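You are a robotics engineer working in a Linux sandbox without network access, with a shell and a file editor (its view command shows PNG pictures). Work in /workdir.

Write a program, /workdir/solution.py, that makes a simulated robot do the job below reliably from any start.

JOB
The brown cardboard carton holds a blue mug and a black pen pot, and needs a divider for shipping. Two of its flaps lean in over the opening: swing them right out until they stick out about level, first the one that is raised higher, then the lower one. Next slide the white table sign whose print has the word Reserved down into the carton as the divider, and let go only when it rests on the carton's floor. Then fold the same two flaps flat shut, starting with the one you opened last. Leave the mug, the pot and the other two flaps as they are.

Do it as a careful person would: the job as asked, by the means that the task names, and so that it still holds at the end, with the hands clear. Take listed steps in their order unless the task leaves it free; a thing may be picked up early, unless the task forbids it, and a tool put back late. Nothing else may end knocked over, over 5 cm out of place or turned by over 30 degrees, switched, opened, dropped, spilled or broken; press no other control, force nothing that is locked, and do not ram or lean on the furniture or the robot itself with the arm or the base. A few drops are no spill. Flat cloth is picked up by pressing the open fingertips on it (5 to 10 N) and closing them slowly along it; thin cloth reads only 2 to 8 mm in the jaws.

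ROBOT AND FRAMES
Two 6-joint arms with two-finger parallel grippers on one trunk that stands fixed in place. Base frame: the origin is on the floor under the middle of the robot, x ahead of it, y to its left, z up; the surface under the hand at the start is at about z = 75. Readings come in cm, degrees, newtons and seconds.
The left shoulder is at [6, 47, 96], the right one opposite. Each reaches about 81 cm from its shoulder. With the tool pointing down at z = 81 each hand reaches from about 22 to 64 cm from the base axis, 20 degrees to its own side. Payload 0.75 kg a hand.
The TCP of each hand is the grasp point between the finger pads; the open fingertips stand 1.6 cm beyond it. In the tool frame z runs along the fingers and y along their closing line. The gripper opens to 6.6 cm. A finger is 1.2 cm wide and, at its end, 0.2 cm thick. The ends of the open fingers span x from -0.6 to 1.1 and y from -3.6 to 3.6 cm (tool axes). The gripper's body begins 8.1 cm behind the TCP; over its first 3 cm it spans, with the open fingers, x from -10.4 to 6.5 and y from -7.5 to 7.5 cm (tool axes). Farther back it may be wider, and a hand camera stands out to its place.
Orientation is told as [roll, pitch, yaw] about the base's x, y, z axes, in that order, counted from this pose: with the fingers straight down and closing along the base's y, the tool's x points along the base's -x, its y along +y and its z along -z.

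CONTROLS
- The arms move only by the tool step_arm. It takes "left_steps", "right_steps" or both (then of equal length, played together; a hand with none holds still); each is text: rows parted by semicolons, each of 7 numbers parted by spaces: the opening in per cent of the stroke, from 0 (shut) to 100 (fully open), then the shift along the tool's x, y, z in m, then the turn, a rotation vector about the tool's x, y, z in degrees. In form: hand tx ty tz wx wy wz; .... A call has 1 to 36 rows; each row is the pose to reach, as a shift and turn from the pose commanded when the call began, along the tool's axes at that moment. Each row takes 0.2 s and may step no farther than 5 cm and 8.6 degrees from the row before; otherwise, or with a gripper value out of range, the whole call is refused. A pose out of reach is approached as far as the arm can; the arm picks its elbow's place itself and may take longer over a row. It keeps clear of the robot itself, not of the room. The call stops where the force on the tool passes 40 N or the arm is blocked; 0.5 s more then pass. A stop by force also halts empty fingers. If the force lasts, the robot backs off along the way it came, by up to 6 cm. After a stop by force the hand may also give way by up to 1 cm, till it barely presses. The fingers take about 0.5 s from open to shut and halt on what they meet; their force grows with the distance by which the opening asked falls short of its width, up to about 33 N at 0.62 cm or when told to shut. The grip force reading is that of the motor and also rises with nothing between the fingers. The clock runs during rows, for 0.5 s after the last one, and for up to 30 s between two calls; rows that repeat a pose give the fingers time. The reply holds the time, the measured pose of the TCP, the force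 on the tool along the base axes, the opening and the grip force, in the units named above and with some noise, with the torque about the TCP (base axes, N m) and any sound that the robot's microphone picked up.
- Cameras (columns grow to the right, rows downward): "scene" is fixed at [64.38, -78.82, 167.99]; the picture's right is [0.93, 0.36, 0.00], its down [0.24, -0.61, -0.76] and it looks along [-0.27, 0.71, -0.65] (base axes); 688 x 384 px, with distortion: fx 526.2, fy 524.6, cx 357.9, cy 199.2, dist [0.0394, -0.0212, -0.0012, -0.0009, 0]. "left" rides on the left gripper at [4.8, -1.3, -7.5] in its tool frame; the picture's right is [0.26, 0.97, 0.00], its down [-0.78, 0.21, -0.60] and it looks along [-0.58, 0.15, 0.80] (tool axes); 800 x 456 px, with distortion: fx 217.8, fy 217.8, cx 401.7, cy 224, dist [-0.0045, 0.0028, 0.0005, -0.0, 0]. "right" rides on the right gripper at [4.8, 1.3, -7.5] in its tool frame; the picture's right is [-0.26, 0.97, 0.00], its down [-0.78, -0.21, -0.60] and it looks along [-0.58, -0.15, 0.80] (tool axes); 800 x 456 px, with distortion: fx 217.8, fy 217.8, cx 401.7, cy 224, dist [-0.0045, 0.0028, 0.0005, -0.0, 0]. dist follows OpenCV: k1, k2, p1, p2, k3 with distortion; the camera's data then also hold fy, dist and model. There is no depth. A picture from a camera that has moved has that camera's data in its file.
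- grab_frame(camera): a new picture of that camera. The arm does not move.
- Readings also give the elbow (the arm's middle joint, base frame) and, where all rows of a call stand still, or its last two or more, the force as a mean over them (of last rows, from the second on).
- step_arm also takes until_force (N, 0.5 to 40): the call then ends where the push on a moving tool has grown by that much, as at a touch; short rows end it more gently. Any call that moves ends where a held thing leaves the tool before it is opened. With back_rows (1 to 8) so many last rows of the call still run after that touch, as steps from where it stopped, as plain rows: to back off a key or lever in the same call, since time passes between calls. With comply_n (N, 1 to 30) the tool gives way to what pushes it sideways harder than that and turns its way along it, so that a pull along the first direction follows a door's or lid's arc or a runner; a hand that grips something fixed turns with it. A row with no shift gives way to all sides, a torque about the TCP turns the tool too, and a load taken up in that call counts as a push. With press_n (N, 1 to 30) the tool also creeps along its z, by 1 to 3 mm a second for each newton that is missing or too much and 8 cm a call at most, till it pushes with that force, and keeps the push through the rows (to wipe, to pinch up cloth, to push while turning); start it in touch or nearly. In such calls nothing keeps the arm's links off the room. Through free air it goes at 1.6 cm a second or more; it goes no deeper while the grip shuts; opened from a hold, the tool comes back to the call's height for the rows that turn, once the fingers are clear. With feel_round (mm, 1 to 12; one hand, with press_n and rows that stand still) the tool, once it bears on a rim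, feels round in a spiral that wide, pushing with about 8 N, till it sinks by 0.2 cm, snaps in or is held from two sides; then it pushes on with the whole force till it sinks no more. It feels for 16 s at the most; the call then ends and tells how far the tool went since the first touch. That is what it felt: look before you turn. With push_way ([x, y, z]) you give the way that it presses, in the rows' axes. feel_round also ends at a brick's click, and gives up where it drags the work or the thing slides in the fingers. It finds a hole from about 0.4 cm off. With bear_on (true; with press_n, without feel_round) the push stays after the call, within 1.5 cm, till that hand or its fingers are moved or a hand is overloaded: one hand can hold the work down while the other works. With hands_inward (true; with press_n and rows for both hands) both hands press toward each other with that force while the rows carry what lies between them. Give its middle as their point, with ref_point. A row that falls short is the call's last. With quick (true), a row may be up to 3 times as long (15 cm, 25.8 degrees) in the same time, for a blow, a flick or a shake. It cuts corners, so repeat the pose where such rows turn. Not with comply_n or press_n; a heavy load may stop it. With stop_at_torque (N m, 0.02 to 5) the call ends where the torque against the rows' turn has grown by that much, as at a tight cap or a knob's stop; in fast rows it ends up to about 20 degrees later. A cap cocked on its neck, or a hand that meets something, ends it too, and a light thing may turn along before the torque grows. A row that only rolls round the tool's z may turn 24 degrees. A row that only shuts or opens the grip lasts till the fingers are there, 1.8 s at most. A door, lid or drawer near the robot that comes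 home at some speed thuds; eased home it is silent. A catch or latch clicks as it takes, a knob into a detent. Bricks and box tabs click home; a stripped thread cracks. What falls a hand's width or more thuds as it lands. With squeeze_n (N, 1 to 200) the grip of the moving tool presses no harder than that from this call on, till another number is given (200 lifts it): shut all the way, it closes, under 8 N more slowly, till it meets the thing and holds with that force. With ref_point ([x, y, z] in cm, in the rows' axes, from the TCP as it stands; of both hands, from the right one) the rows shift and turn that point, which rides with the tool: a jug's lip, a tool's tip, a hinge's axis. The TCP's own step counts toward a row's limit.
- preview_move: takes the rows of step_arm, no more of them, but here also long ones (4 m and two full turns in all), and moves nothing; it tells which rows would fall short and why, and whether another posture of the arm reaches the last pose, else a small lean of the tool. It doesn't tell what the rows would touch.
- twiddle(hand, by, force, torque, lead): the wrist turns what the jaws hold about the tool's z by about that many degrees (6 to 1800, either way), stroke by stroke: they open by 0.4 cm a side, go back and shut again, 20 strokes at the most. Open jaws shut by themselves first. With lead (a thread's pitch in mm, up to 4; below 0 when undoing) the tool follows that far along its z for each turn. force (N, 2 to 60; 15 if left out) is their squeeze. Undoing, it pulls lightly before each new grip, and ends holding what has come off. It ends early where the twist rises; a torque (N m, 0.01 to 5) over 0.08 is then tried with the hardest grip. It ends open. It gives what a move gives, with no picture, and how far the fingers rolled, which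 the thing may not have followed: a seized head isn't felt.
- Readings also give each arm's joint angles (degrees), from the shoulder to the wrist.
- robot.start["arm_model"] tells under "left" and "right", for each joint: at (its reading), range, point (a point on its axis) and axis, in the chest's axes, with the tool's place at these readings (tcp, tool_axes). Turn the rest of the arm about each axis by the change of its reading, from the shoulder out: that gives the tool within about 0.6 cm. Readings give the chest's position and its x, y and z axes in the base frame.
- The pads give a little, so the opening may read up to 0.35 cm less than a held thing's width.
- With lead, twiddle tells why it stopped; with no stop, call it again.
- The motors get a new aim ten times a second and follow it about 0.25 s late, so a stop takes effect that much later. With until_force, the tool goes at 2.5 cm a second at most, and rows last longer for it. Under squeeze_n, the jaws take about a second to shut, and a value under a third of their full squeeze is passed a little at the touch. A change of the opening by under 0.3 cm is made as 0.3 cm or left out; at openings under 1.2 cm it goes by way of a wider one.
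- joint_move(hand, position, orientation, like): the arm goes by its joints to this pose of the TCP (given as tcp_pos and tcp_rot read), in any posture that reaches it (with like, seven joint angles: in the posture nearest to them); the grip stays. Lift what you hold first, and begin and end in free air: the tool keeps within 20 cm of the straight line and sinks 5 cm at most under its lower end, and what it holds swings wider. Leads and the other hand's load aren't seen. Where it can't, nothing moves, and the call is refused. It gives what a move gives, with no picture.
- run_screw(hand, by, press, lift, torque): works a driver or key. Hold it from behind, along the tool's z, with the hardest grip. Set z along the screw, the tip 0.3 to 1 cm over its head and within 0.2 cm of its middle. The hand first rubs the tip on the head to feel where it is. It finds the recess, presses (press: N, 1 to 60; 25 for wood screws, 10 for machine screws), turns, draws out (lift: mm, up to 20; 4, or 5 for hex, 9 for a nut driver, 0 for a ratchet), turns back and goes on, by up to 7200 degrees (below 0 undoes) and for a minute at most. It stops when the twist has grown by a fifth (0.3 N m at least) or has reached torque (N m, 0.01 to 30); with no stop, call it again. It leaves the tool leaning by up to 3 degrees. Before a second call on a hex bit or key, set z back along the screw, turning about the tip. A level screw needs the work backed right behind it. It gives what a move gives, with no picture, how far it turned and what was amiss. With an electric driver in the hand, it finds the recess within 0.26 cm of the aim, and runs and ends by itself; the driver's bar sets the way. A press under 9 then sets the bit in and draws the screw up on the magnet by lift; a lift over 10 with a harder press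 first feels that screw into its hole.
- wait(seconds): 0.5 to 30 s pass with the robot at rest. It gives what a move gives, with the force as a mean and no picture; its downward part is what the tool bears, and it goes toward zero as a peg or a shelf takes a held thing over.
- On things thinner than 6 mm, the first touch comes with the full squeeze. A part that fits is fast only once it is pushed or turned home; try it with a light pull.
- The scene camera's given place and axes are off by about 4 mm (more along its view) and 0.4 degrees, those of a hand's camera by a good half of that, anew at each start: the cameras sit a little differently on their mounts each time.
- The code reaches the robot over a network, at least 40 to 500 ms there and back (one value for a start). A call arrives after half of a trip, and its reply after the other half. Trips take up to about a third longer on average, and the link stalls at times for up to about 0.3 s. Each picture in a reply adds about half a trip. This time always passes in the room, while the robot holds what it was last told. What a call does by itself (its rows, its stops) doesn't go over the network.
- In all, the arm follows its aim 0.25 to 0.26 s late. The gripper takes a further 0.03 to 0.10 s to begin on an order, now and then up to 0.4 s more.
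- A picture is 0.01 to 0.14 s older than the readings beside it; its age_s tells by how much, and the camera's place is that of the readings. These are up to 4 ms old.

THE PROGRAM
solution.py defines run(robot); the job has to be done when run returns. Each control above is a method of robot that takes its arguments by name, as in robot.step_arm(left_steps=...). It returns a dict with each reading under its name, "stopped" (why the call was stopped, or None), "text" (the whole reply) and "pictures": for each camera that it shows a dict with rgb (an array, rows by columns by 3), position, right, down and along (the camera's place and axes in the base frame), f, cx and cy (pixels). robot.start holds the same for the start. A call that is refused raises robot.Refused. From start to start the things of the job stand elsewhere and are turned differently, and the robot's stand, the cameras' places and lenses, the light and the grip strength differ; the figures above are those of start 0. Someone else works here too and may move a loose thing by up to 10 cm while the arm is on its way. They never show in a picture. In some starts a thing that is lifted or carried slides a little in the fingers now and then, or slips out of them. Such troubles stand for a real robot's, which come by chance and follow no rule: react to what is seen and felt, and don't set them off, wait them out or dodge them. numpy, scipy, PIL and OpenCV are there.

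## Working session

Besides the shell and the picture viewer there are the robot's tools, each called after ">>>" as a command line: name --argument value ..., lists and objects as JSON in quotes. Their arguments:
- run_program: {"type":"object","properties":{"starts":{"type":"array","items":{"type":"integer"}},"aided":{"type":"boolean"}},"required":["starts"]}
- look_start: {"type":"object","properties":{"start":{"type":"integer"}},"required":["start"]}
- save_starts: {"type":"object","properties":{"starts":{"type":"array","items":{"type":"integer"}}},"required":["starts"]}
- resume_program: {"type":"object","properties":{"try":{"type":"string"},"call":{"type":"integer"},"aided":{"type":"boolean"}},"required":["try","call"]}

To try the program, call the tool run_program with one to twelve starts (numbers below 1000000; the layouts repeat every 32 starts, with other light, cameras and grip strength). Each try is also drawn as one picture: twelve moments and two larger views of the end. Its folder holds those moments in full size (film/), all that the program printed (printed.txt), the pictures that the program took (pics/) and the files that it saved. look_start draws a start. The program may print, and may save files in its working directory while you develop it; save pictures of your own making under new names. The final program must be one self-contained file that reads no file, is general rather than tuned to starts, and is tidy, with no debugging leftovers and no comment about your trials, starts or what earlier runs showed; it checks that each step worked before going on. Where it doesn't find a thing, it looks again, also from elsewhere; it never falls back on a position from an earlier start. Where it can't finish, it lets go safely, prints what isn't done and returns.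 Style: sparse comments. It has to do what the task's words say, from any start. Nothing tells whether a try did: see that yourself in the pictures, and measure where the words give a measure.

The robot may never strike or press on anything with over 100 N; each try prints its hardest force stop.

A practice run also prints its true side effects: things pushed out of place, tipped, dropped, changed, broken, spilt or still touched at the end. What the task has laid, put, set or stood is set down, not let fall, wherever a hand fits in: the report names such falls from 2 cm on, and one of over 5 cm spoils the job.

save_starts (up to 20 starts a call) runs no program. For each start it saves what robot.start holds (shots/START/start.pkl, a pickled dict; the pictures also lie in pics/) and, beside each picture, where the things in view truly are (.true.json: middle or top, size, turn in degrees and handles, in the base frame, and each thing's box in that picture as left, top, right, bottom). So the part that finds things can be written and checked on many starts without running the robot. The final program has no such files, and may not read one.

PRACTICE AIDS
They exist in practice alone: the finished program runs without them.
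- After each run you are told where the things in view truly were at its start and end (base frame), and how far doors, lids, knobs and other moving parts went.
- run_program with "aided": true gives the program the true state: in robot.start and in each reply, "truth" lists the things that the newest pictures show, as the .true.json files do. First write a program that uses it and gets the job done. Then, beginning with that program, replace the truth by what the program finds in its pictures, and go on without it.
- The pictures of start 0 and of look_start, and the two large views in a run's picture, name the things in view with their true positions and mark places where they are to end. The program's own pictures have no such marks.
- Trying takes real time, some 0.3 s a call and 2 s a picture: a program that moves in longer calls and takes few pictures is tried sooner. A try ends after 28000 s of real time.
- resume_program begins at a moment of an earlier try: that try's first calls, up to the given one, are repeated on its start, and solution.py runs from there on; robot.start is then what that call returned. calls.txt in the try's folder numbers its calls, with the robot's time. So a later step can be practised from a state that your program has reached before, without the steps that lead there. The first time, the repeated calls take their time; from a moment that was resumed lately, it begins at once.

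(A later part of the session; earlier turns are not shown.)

```bash
cd /workdir && ls && wc -l dev/p*.py dev/dbg.py dev/drop.py && cat build.sh && cat dev/p6_job.py
```

```text
build.sh
dev
dev_bak_010
dev_bak_017
mont.py
pics
resume.sh
runs
shots
solution.py
start0
t.sh
tab.py
  122 dev/p1_math.py
  195 dev/p2_world.py
  366 dev/p3_plan.py
  396 dev/p4_see.py
  143 dev/p5_move.py
  615 dev/p6_job.py
   85 dev/dbg.py
   31 dev/drop.py
 1953 total
#!/bin/bash
cd /workdir
python3 - "$@" <<'P'
import sys
parts=[open('dev/%s.py'%n).read().rstrip('\n')+'\n' for n in 'p1_math p2_world p3_plan p4_see p5_move p6_job'.split()]
s='\n\n'.join(parts)
open('dev/all.py','w').write(s)
if 'final' not in sys.argv: s+=open('dev/dbg.py').read()
if 'drop' in sys.argv: s+=open('dev/drop.py').read().replace('DROP_BUDGET',sys.argv[2]).replace('DROP_SEED',sys.argv[3])
open('solution.py','w').write(s)
P
python3 -m pyflakes dev/all.py 2>/dev/null; python3 -c "import ast;ast.parse(open('solution.py').read())"
# ---------------------------------------------------------------- the job

class Scene:
    """What is known about the desk, and the looking that keeps it up to date."""
    LEGIBLE = 0.55

    def __init__(self, robot):
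        self.robot = robot
        self.hands = [Hand(robot, 'left'), Hand(robot, 'right')]
        self.scene, self.calibrated = camera_pose(robot.start['pictures']['scene']), False
        self.carton = self.desk = self.sign = None
        self.home = self.found = None          # the carton's place and its flaps' angles to begin with
        self.expected = self.doubted = None    # poses of the sign
        self.looks, self.touched, self.fallen = 0, False, False

    def other(self, hand):
        return self.hands[hand is self.hands[0]]

    def holder(self):
        return next((hand for hand in self.hands if hand.held is not None), None)

    def free_hands(self, point, reach=95):
        """The empty hands that could look at the point, the nearer one first."""
        hands = sorted((hand for hand in self.hands if hand.held is None), key=lambda hand: np.linalg.norm(point - hand.shoulder))
        return hands[:1] + [hand for hand in hands[1:] if np.linalg.norm(point - hand.shoulder) < reach]

    def sign_pose(self):
        holder = self.holder()
        return self.sign if holder is None else holder.tool(holder.q) @ holder.held

    def room(self):
        """Obstacles other than the carton and the sign; what has not been seen yet is given a wide berth."""
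        if self.desk is None:
            return STAND + [block([64, -200, 0], [200, 200, 110]), block([0, -200, 0], [200, 200, 86 if self.carton else 104])]
        return STAND + self.desk.solids()

    def sign_solids(self):
        T = self.sign_pose()
        return [block([0, -200, 0], [200, 200, TABLE + Sign.HEIGHT])] if T is None else Sign.solids(T)

    def solids(self, hand):
        solids, other = self.room(), self.other(hand)
        if self.carton:
            solids += self.carton.solids() if self.calibrated else [block([-16, -16, 0], [16, 16, 29], self.carton.pose)]
        if hand.held is None:
            solids += self.sign_solids()
        if self.carton and np.abs(other.goal - other.offset - Hand.PARK).max() > 10:
            solids += other.solids()
        return solids

    def faces(self, without=None):
        return self.carton.faces(without) + (self.desk.faces() if self.desk else [])

    def go(self, hand, q):
        hand.go(q, self.solids(hand), 3.0 if hand.held is None else 2.0)

    def park(self, hand):
        if hand.held is None:
            self.go(hand, Hand.PARK + hand.offset)

    def view(self, hand=None):
        """A new picture from that hand's camera or else from the scene camera."""
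        name = hand.side if hand else 'scene'
        picture = self.robot.grab_frame(camera=name)['pictures'][name]
        if hand is None:
            view = View(picture, (0.15, 0.1) if self.calibrated else (0.4, 0.4), self.scene)
        else:
            view = View(picture, (0.35, 0.7) if self.calibrated else (1.5, 3.0), hand.tool(hand.q) @ hand.mount)
            view.joints = hand.q - hand.offset
        view.hand = hand
        for each in self.hands:
            view.hide(*each.balls(each.q, each.shape(each.width)))
        return view

    def look(self, hands, points, far, normal=UP, slant=(0, 41), faces=(), earlier=()):
        """Take a picture of the points with whichever of the hands can do it best."""
        self.looks += 1
        places = [view.pose[:3, 3] for view in earlier]
        plans = [plan_look(hand, points, far, normal, slant, faces, self.solids(hand), places, self.looks) for hand in hands]
        best = np.argmin([cost for _, cost in plans])
        hand = hands[best]
        self.go(hand, plans[best][0])
        hand.opening = 0.0
        hand.stay(3)
        return self.view(hand)

    def look_at_carton(self, hand, earlier=()):
        return self.look([hand], carry(self.carton.pose, grid((-12, 13, 24), (-12, 13, 24), (6, 19, 12))), 45, earlier=earlier)

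    def look_at_flap(self, hand, i, earlier):
        frame = self.carton.flap(i)
        return self.look([hand], carry(frame, grid((0, 1), (-13, 14, 13), (3, 14, 10))), 38, frame[:3, 0], (41, 70),
                         self.faces(i), earlier)

    def look_at_sign(self, hands, T, earlier, far=26):
        return self.look(hands, carry(T, grid((-10, 11, 10), (0, 1), (1.5, 11, 8.5))), far, T[:3, 1], (0, 41), self.faces(), earlier)

    def desk_views(self):
        """Pictures of one strip of the desk after another, and then of each again from elsewhere."""
        views = []
        for x, y in [(34, 25), (56, 25), (34, -30), (56, -30), (45, 55), (45, 0)] * 2:
            hand = self.hands[y < 0 or (y == 0 and len(views) < 6)]
            self.park(self.other(hand))
            strip = grid((-11, 12, 11), (-24, 25, 16), (0, 1)) + [x, y, TABLE + 5]
            views.append(self.look([hand], strip, 48, UP, (10, 45), self.faces() if self.carton else [], views[-6:-5]))
            yield views[-1]

    # ---- the carton and the desk

    def find_carton(self):
        for view in chain([self.view()], self.desk_views()):
            place = search_carton([view], grid((28, 74, 2), (-56, 40, 2), (0, 360, 5)), Carton.LEANING)
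            carton, found = orient_carton([view], Carton(*place, *Carton.LEANING), range(0, 360, 90))
            if share(found) > 0.7 and found[0, 0] > 50:
                self.carton = carton
                return
        raise Trouble('the carton was not found')

    def carton_views(self):
        """Pictures of the carton from all three cameras, each with the pose from which it fits."""
        views = [self.view()]
        for hand in self.free_hands(self.carton.pose[:3, 3], np.inf):
            taken = []
            while len(taken) < 6 and sum(view.hand is hand for view in views) < 3:
                taken.append(self.look_at_carton(hand, taken))
                carton, found = orient_carton(views + taken[-1:], self.carton, range(0, 360, 90 if len(views) < 3 else 360))
                if share(found) > 0.7 and found[0, 0] > 35:
                    views.append(taken[-1])
                    self.carton = carton
            self.park(hand)
            if not self.still_there(views[0]):
                raise Setback('the carton was moved')
        if len(views) < 3:
            raise Setback('the hand cameras do not show the carton')
        return views

    def still_there(self, before):
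        states = [fit(carton_outline, self.carton.state, np.array([1.5, 1.5, 3, 2, 2, 2, 2]), [view]) for view in (before, self.view())]
        return np.abs(states[0][0] - states[1][0])[:2].max() < 1.0 and share(states[1][3]) > share(states[0][3]) - 0.15

    def calibrate(self, views):
        """Find the joints' offsets and the scene camera's true pose from pictures of the carton."""
        views[0].doubt = np.repeat([1.5, 1.5], 3)
        state, _, cameras, _ = fit(carton_outline, self.carton.state, np.array([1e-3] * 3 + [3] * 4), views, (6, 4, 3, 2))
        rim = shift(z=Carton.HEIGHT)
        measured = inv(np.array(cameras)) @ Carton(*state).pose @ rim
        doubt = np.r_[3, 3, 3, [0.4] * 6, [0.6, 0.6, 0.6, 3, 3, 3] * 2]

        def poses(x):
            offsets = dict(zip(self.hands, x[9:].reshape(2, 6)))
            return [view.hand.tool(view.joints + offsets[view.hand]) @ view.hand.mount if view.hand
                    else self.scene @ twist(x[3:9]) for view in views]

        def misfit(x):
            expected = inv(np.array(poses(x))) @ on_desk(state[:3] + x[:3]) @ rim
            errors = np.array([untwist(T) for T in inv(measured) @ expected]) / [0.4, 0.4, 0.4, 0.9, 0.9, 0.9]
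            return np.r_[x / doubt, (errors / (1 + (errors / 3) ** 2) ** 0.25).ravel()]

        x = least_squares(misfit, 0 * doubt).x
        for view, pose in zip(views, poses(x)):
            view.pose, view.doubt = pose, np.repeat([0.35, 0.7], 3)
        for hand, offset in zip(self.hands, x[9:].reshape(2, 6)):
            hand.recalibrate(offset)
        self.carton = Carton(*state[:3] + x[:3], *state[3:])
        self.scene = views[0].pose = self.carton.pose @ rim @ inv(measured[0])
        self.calibrated, self.home, self.found = True, self.carton.state[:3], self.carton.angles

    def find_desk(self, views):
        """Find the desk; its shelf is measured from close by if the flaps may come near it."""
        def fitted(state, views):
            return fit(lambda state: desk_outline(state, self.carton.faces()), state, np.array([2, 2, 0.3]), views, (6, 4, 3, 2))[0]

        lines, _, faces = desk_outline([0, 0, 0], [])
        places = grid((60, 110, 1.0), (-70, 10, 1.0), (0, 1))
        totals = scores(lambda X: sum(edge_score(view, on_desk(X) @ shift(z=-TABLE), lines, faces) for view in views), places)
        state = fitted(places[totals.argmax()], views)
        self.desk = Desk(*state)
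        if np.hypot(*(state - self.carton.state[:3])[:2]) < 48:
            shelf = carry(self.desk.pose, grid((-9, 10, 9), (-9, 10, 9), (Desk.SHELF, Desk.SHELF + 1)))
            close = []
            for _ in range(2):
                close.append(self.look(self.free_hands(shelf[4]), shelf, 35, UP, (0, 50), self.faces(), close))
            self.desk = Desk(*fitted(state, views[:1] + close))

    def adopt(self, carton):
        """Take over a new measurement. Where someone else has put the carton is where it belongs."""
        moved = carton.state[:3] - self.carton.state[:3]
        if not self.touched and np.hypot(*moved[:2]) > 2.5:
            self.home = self.home + moved
        self.carton, self.touched = carton, False

    def unmoved(self, hand=None):
        """A glance at the carton. Returns False if it shows that the carton has moved."""
        seen = track_carton([self.view()] + ([self.view(hand)] if hand else []), self.carton)
        return not seen or (np.abs(seen.state - self.carton.state)[:3] < [1.5, 1.5, 4]).all()

    def see_carton(self, hand=None, flap=None, span=None):
        """Measure the carton anew; a flap that has been swung is sought over that span of angles."""
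        views, hand = [], hand or self.free_hands(self.carton.pose[:3, 3])[0]
        self.park(self.other(hand))
        for attempt in range(6):
            by_flap = flap is not None and attempt % 3 < 2
            views.append(self.look_at_flap(hand, flap, views) if by_flap else self.look_at_carton(hand, views))
            if attempt or not by_flap:
                seen = track_carton(views + [self.view()], self.carton, flap, span)
                if seen and (attempt >= 3 or np.abs(seen.angles - self.carton.angles).max() < 12):
                    return self.adopt(seen)
            if attempt in (1, 3) and self.other(hand).held is None:
                self.park(hand)
                hand = self.other(hand)
        raise Setback('the carton cannot be made out')

    # ---- the sign

    def sign_candidates(self, views, places, rests, enough):
        """Poses of signs in the pictures, the clearest first."""
        poses = (on_desk(places)[:, None] @ rests).reshape(-1, 4, 4)
        middles = (poses @ shift(z=Sign.HEIGHT / 2))[:, :3, 3]
        free = distance(middles + 2 * UP, self.carton.solids()) > 1
        poses, middles, faces = poses[free], middles[free], self.faces()
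        totals = scores(lambda T: sum(np.maximum(sign_score(view, T, faces, 3), -0.5) for view in views), poses)
        for _ in range(3):
            best = totals.argmax()
            if totals[best] < 1.0:
                return
            totals[np.linalg.norm(middles - middles[best], axis=1) < 9] = -9
            T, found, _ = fit_resting(views, poses[best], faces)
            if found > enough:
                yield T

    def inspect_sign(self, T, rests, legible):
        """Look at a sign from close by. Returns its pose and how well it shows the word."""
        views, match = [], 0.0
        while len(views) < (3 if match else 1 if legible else 2):
            view = self.look_at_sign(self.free_hands(T[:3, 3]), T, views)
            views.append(view)
            near = grid((-12, 13, 1.2), (-12, 13, 1.2), (0, 180, 6)) + [*T[:2, 3], 0]
            for T in self.sign_candidates([view], near, rests, 0.6):
                T, found, left = fit_resting(views + [self.view()], T, self.faces())
                match = max(match, word_match(view, T))
                if found > 0.75 and left[:2].max() < 0.8 and match >= legible:
                    return T, match
                break
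            self.park(self.other(view.hand))
        return (T, match) if match else (None, 0.0)

    def find_sign(self, views, rests):
        """Search the part of the desk that the arms reach for the sign with the word on it."""
        places = grid((20, 85, 1.2), (-80, 80, 1.2), (0, 180, 6))
        places = places[(places[:, 0] < self.desk.pose[0, 3] - 3) & (np.hypot(places[:, 0], np.abs(places[:, 1]) - 47) < 82)]
        tried, best = [], (0.45, None)
        for views in chain([views], ([view, self.view()] for view in self.desk_views())):
            for T in self.sign_candidates(views, places, rests, 0.45):
                if sum(apart(T, other)[0] < 7 for other in tried) < 2:
                    tried.append(T)
                    T, match = self.inspect_sign(T, rests, self.LEGIBLE)
                    if match >= self.LEGIBLE:
                        return T
                    best = max(best, (match, T), key=lambda pair: pair[0])
        if best[1] is None:
            raise Trouble('the sign was not found')
        return best[1]

    def find_fallen(self, place):
        """Search around the place over which the sign fell; it may stand, lie or lean anyhow."""
        area, views = grid((-14, 15, 14), (-14, 15, 14), (6, 7)) + place, []
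        for _ in range(3):
            views.append(self.look(self.free_hands(place), area, 42, UP, (25, 50), self.faces(), views))
            self.park(views[-1].hand)
            scene = self.view()
            T, found, _ = fit_fallen(views + [scene], search_sign(views + [scene], place, self.faces()), self.faces())
< truncated lines 307-312 >
....faces())
                if found > 0.6 and word_match(views[-1], T) > self.LEGIBLE - 0.05:
                    return T

    def see_sign(self):
        """Measure where the sign rests, and search for it if it is not there."""
        if self.sign is not None:
            self.expected, self.sign = self.sign, None
        if self.fallen:
            self.sign = self.find_fallen(np.r_[self.expected[:2, 3], TABLE])
        if self.sign is None:
            self.sign = self.inspect_sign(self.expected, Sign.RESTS, 0)[0]
        if self.sign is None:
            self.sign = self.find_sign([self.view()], Sign.RESTS)

    def see_held(self, holder):
        """Measure how the sign sits in the hand, with the other hand's camera."""
        views, T = [], self.sign_pose()
        for doubt in (1.5, 4.0, 4.0):
            views.append(self.look_at_sign([self.other(holder)], T, views, 30))
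            seen, found, left = fit_sign(views + [self.view()], T, (doubt, 0.45, 1.5, 1.5, 5.5 + doubt, 1.5), self.faces())
            if found > 0.7 and left[4] < 2.5:
                break
        if found > 0.5:
            holder.held = inv(holder.tool(holder.q)) @ seen

    def survey(self):
        self.carton = None
        for hand in self.hands:
            hand.anchor()
            self.park(hand)
        self.find_carton()
        views = self.carton_views()
        self.calibrate(views)
        self.find_desk(views)
        self.sign = self.find_sign(views, Sign.RESTS[:1])


class Job(Scene):
    HOPELESS = 25   # a plan that costs more would hit something or fall short
    NUDGE = 1.4     # the least slide that is worth making

    def approach(self, hand, opening, q):
        """Bring the hand to a place next to the carton. Returns whether the carton is still as planned for."""
        self.park(self.other(hand))
        if self.unmoved():
            hand.jaws(opening)
            self.go(hand, q)
            hand.settle()
            if self.unmoved(hand):
                return True
        self.see_carton(hand)
        return False

    # ---- the carton

    def slide(self, move, limit=HOPELESS):
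        """Slide the carton along one of its axes, a long way only in part. Returns whether a hand can do that."""
        move = move if np.hypot(*move) < 14.2 else move * 0.6
        divided, turn = self.divided(), (self.home[2] - self.carton.state[2] + 180) % 360 - 180
        path, cost, hand = plan_slide(self.hands, self.carton, move, turn, self.room() + ([] if divided else self.sign_solids()))
        if cost < limit and self.approach(hand, 0.0, path[0]):
            before, self.touched = self.carton, True
            if not hand.follow(path[1:-1], 0.15):
                self.carton = before.slid(move)
                hand.follow(path[-1:], 1.0)
            self.see_carton(hand)
            for i in np.flatnonzero(np.abs(before.angles[:2] - Carton.AJAR) < 35):
                self.see_carton(hand, i, before.angles[i] + np.array([-20, 45]))
            if divided:
                self.sign = self.carton.pose @ inv(before.pose) @ self.sign
        return cost < limit

    def clear_sign(self, move):
        """Set the sign aside if it stands in the way of that move."""
        if self.sign is None:
            self.see_sign()
        cartons = [self.carton.slid(move * part) for part in ([0, 0], [0, 0.5], [0, 1], [0.5, 1], [1, 1])]
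        gaps = [distance(carry(self.sign_pose(), Sign.BALLS[:, :3]), carton.solids()).min() for carton in cartons]
        if self.holder() or min(gaps) < min(gaps[0] - 0.5, 2.0):
            self.pick(0)
            self.set_aside(cartons[::2] + [cartons[-1].with_flap(0, Carton.OPEN).with_flap(1, Carton.OPEN)])

    def slide_to(self, goal, flap):
        """Slide the carton along its y, then its x, with the flap set ajar if no hand gets in. Returns whether that can be done."""
        for way in ([0, 1], [1, 0], [1, 0]):
            leg = (inv(self.carton.pose) @ goal)[:2, 3] * way
            if max(leg[0], abs(leg[1])) < self.NUDGE:
                continue
            if self.carton.angles[:2].max() < Carton.AJAR - 20:
                if self.slide(leg, 6):
                    continue
                self.stroke(flap, Carton.AJAR)
            if not self.slide(leg):
                return False
        return True

    def make_room(self, flaps, spare):
        """Slide the carton till those flaps have room to swing."""
        for _ in range(3):
            move = room_needed(self.hands, self.carton, flaps, self.room(), spare)
            if not self.divided():
                self.clear_sign(move)
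            if np.abs(move).max() < self.NUDGE or not self.slide_to(self.carton.slid(move).pose, flaps[0]):
                return

    def put_back(self):
        for _ in range(8):
            if not any(self.slide(move) for move in ways_home(self.carton, self.home, self.room())):
                break
        if np.hypot(*(self.home - self.carton.state[:3])[:2]) > 4:
            raise Trouble('the carton is out of its place')

    # ---- the flaps

    def stroke(self, i, goal):
        """One stroke of flap i toward the goal; its end is gentle."""
        cost, hand, finger, path, end = plan_swing(self.hands, self.carton, i, goal, self.room() + self.sign_solids())
        if cost > self.HOPELESS:
            raise Setback('no hand gets at the flap')
        if not self.approach(hand, Arm.OPEN * abs(finger), path[0]):
            return
        begin, self.touched = self.carton.angles[i], True
        angles = np.r_[begin, np.linspace(begin, end, len(path) - 2)]
        if hand.follow(path[1:-1], np.select([angles[1:] < min(-80, begin), angles[1:] > max(70, begin)], [0.15, 0.5], 1.2)):
            end = angles[np.abs(path[:-1] - hand.q).sum(1).argmin()]
        else:
            hand.follow(path[-1:], 1.0)
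        self.carton = self.carton.with_flap(i, max(end, -90))
        self.see_carton(hand, i, (min(begin, end) - 15, max(begin, end) + 20))

    def swing(self, i, goal):
        def left():
            return (goal - self.carton.angles[i]) * np.sign(goal)

        idle = 0
        while left() > 4.5 and idle < (2 if left() < 30 else 5):
            flaps = [k for k in (i, 1 - i) if max(goal, self.carton.angles[k]) > Carton.AJAR]
            if i in flaps:
                self.make_room(flaps, min(idle, 2))
            before = left()
            self.stroke(i, goal)
            idle += before - left() < 8
        if left() > (30 if goal > 0 else 8):
            raise Trouble('a flap stays at %.0f degrees' % self.carton.angles[i])

    # ---- the sign

    def divided(self):
        """Whether the sign has been set down across the carton, between the mug and the pot."""
        if self.sign is None or self.fallen or self.holder():
            return False
        T = inv(self.carton.pose) @ self.sign
        return (np.abs(T[:3, 3]) < [4.5, 5, 2]).all() and abs(T[1, 0]) > 0.8 and T[2, 2] > 0.95

    def take(self, hand, T, grip):
        """Take hold of the sign, which is at about T. Returns its pose."""
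        opening = Sign.opening(T) if self.holder() is None else Arm.OPEN
        hand.jaws(opening)
        self.go(hand, hand.solve(T @ grip @ shift(z=-6))[0])
        hand.settle()
        if grip[2, 2] < -0.3:
            aside, clear = edge_aside(self.view(hand), T, grip[0, 3])
            if clear > 0.15 and abs(aside) < 2:
                T = T @ shift(y=aside)
                hand.glide(T @ grip @ shift(z=-5), 1.0)
            elif self.holder() is None and (self.doubted is None or apart(self.doubted, T)[0] > 2):
                self.doubted = T
                raise Setback('the sign does not show under the hand')
        hand.glide(T @ grip, 1.0)
        hand.settle()
        hand.jaws(0.0)
        if not Hand.EMPTY < hand.width < 1.0:
            hand.jaws(opening)
            hand.glide(T @ grip @ shift(z=-6), 1.5)
            raise Setback('the fingers missed the sign')
        return T

    def pick(self, onward):
        """Pick the sign up by the grip that is best with these onward costs."""
        if self.holder():
            return
        grips, own = all_grips()
        cost = [pick_costs(hand, grips, self.sign, self.carton, self.room()) for hand in self.hands] + np.maximum(onward, own)
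        which, best = np.unravel_index(cost.argmin(), cost.shape)
        if cost.min() > 3 * self.HOPELESS:
            raise Setback('no hand gets at the sign')
        hand = self.hands[which]
        self.park(self.other(hand))
        self.sign = self.take(hand, self.sign, grips[best])
        hand.held = inv(hand.tool(hand.q)) @ self.sign
        hand.glide(shift(z=0.6) @ hand.tool(hand.goal), 0.5)
        hand.glide(way_out(self.sign, self.carton) @ hand.tool(hand.goal), 1.0)
        hand.glide(shift(z=2.5) @ hand.tool(hand.goal), 1.0)

    def next_grip(self, hand, onward):
        """The grip by which the other hand should take the sign over, if that is better than keeping it."""
        grip, grips = inv(hand.held), all_grips()[0]
        passed = passing_costs(hand, grip, grips) + onward[1 - self.hands.index(hand)]
        if passed.min() < place_costs(hand, grip[None], self.carton, self.room(), 500)[1][0]:
            return grips[passed.argmin()]

    def hand_over(self, giver, onward):
        taker = self.other(giver)
        self.park(taker)
        for measured in (False, True, True):
            grip = self.next_grip(giver, onward)
            if grip is None:
                return
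            if measured and pose_cost(taker, self.sign_pose() @ grip, taker.shape(Arm.OPEN), self.room() + self.carton.solids()) < 8:
                break
            T, cost = plan_handover(giver, giver.held, taker, grip, self.carton, self.desk)
            self.go(giver, giver.solve(T @ inv(giver.held))[0])
            self.see_held(giver)
        T = self.take(taker, self.sign_pose(), grip)
        giver.held, taker.held = None, inv(taker.tool(taker.q)) @ T
        giver.jaws(4.0)
        giver.glide(giver.tool(giver.goal) @ shift(z=-6), 1.5)

    def set_down(self, hand, place):
        """Lower the sign to that pose till it bears on what is under it, then let go."""
        T = place @ inv(hand.held)
        self.go(hand, hand.solve(shift(z=4) @ T)[0])
        hand.settle()
        hand.glide(shift(z=3) @ T, 0.5)
        heights = [hand.tool(hand.q)[2, 3] - T[2, 3]]
        for step, z in enumerate(np.arange(2.5, -4, -0.5), 1):
            hand.glide(shift(z=z) @ T, 0.5)
            heights.append(hand.tool(hand.q)[2, 3] - T[2, 3])
            if heights[-1] - heights[0] + 0.5 * step > 0.8 and heights[-2] - heights[-1] < 0.3:
                break
        else:
            hand.glide(shift(z=4) @ T, 1.0)
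            raise Setback('the sign did not come to rest')
        hand.glide(shift(z=z + 0.4) @ T, 0.5)
        grip, hand.held = inv(hand.held), None
        self.sign, self.fallen = np.matmul(*at_rest(place)), False
        hand.jaws(3.5)
        hand.glide(shift(z=heights[-1]) @ T @ shift(z=-5.5), 1.0)
        if grip[2, 2] < -0.3 and edge_aside(self.view(hand), self.sign, grip[0, 3])[1] < 0.15:
            self.see_sign()

    def set_aside(self, cartons):
        hand = self.holder()
        self.set_down(hand, plan_aside(hand, hand.held, self.sign_pose()[:3, 3], cartons, self.room()))

    def place_sign(self):
        onward = onward_costs(self.hands, self.carton, self.room())
        if not self.holder():
            self.see_sign()
            if self.divided():
                return
            self.pick(onward)
        for _ in range(4):
            hand = self.holder()
            if self.next_grip(hand, onward) is None:
                self.see_held(hand)
                if self.next_grip(hand, onward) is None:
                    break
            self.hand_over(hand, onward)
        hand = self.holder()
        if not self.unmoved():
            self.see_carton()
        self.park(self.other(hand))
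        places, costs = place_costs(hand, inv(hand.held)[None], self.carton, self.room(), 3000)
        if costs[0] > 2 * self.HOPELESS:
            self.set_aside([self.carton])
            raise Setback('the sign sits badly in the hand')
        self.set_down(hand, places[0])
        if not self.divided():
            raise Setback('the sign does not stand in the carton')

    # ---- the whole

    def recover(self):
        """Bring what is known up to date after a setback; a falling sign may have hit any flap."""
        self.touched = True
        if any(hand.lost() for hand in self.hands):
            self.expected, self.fallen = at_rest(self.sign_pose())[0], True
            self.sign = self.holder().held = None
            for i, angle in enumerate(self.carton.angles):
                with suppress(Setback):
                    self.see_carton(None, i, (angle - 25, min(angle + 60, 156)))
        elif self.calibrated:
            self.see_carton()

    def insist(self, step, *args):
        for attempt in range(6):
            try:
                if attempt:
                    self.recover()
                return step(*args)
            except Setback as setback:
                print('Setback: %s.' % setback)
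        raise Trouble('it went wrong again and again')

    def open_flaps(self):
        for i in np.argsort(-self.found[:2]):
            self.insist(self.swing, i, Carton.OPEN)

    def shut_flaps(self):
        for i in np.argsort(self.found[:2]):
            self.insist(self.swing, i, Carton.SHUT)

    def mend_flaps(self):
        """Push the two end flaps back if something has knocked them."""
        for i in (2, 2, 3, 3):
            if abs(self.carton.angles[i] - self.found[i]) > 9:
                self.stroke(i, self.found[i])
        if np.abs(self.carton.angles - self.found)[2:].max() > 9:
            raise Trouble('an end flap is not as it was')

    def withdraw(self):
        if self.holder():
            self.set_aside([self.carton])
        for hand in self.hands:
            self.park(hand)

    def run(self):
        steps = [('finding the things', lambda: self.insist(self.survey)),
                 ('opening the flaps', self.open_flaps),
                 ('standing the sign in the carton', lambda: self.insist(self.place_sign)),
                 ('shutting the flaps', self.shut_flaps),
                 ('sliding the carton back', lambda: self.insist(self.put_back)),
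                 ('leaving the end flaps as they were', lambda: self.insist(self.mend_flaps))]
        try:
            while steps:
                steps[0][1]()
                del steps[0]
        except (Trouble, self.robot.Refused) as trouble:
            print('Not done (%s): %s.' % (trouble, ', '.join(name for name, _ in steps)))
        try:
            self.insist(self.withdraw)
        except (Trouble, self.robot.Refused) as trouble:
            print('The hands are not clear (%s).' % trouble)


def run(robot):
    Job(robot).run()
```

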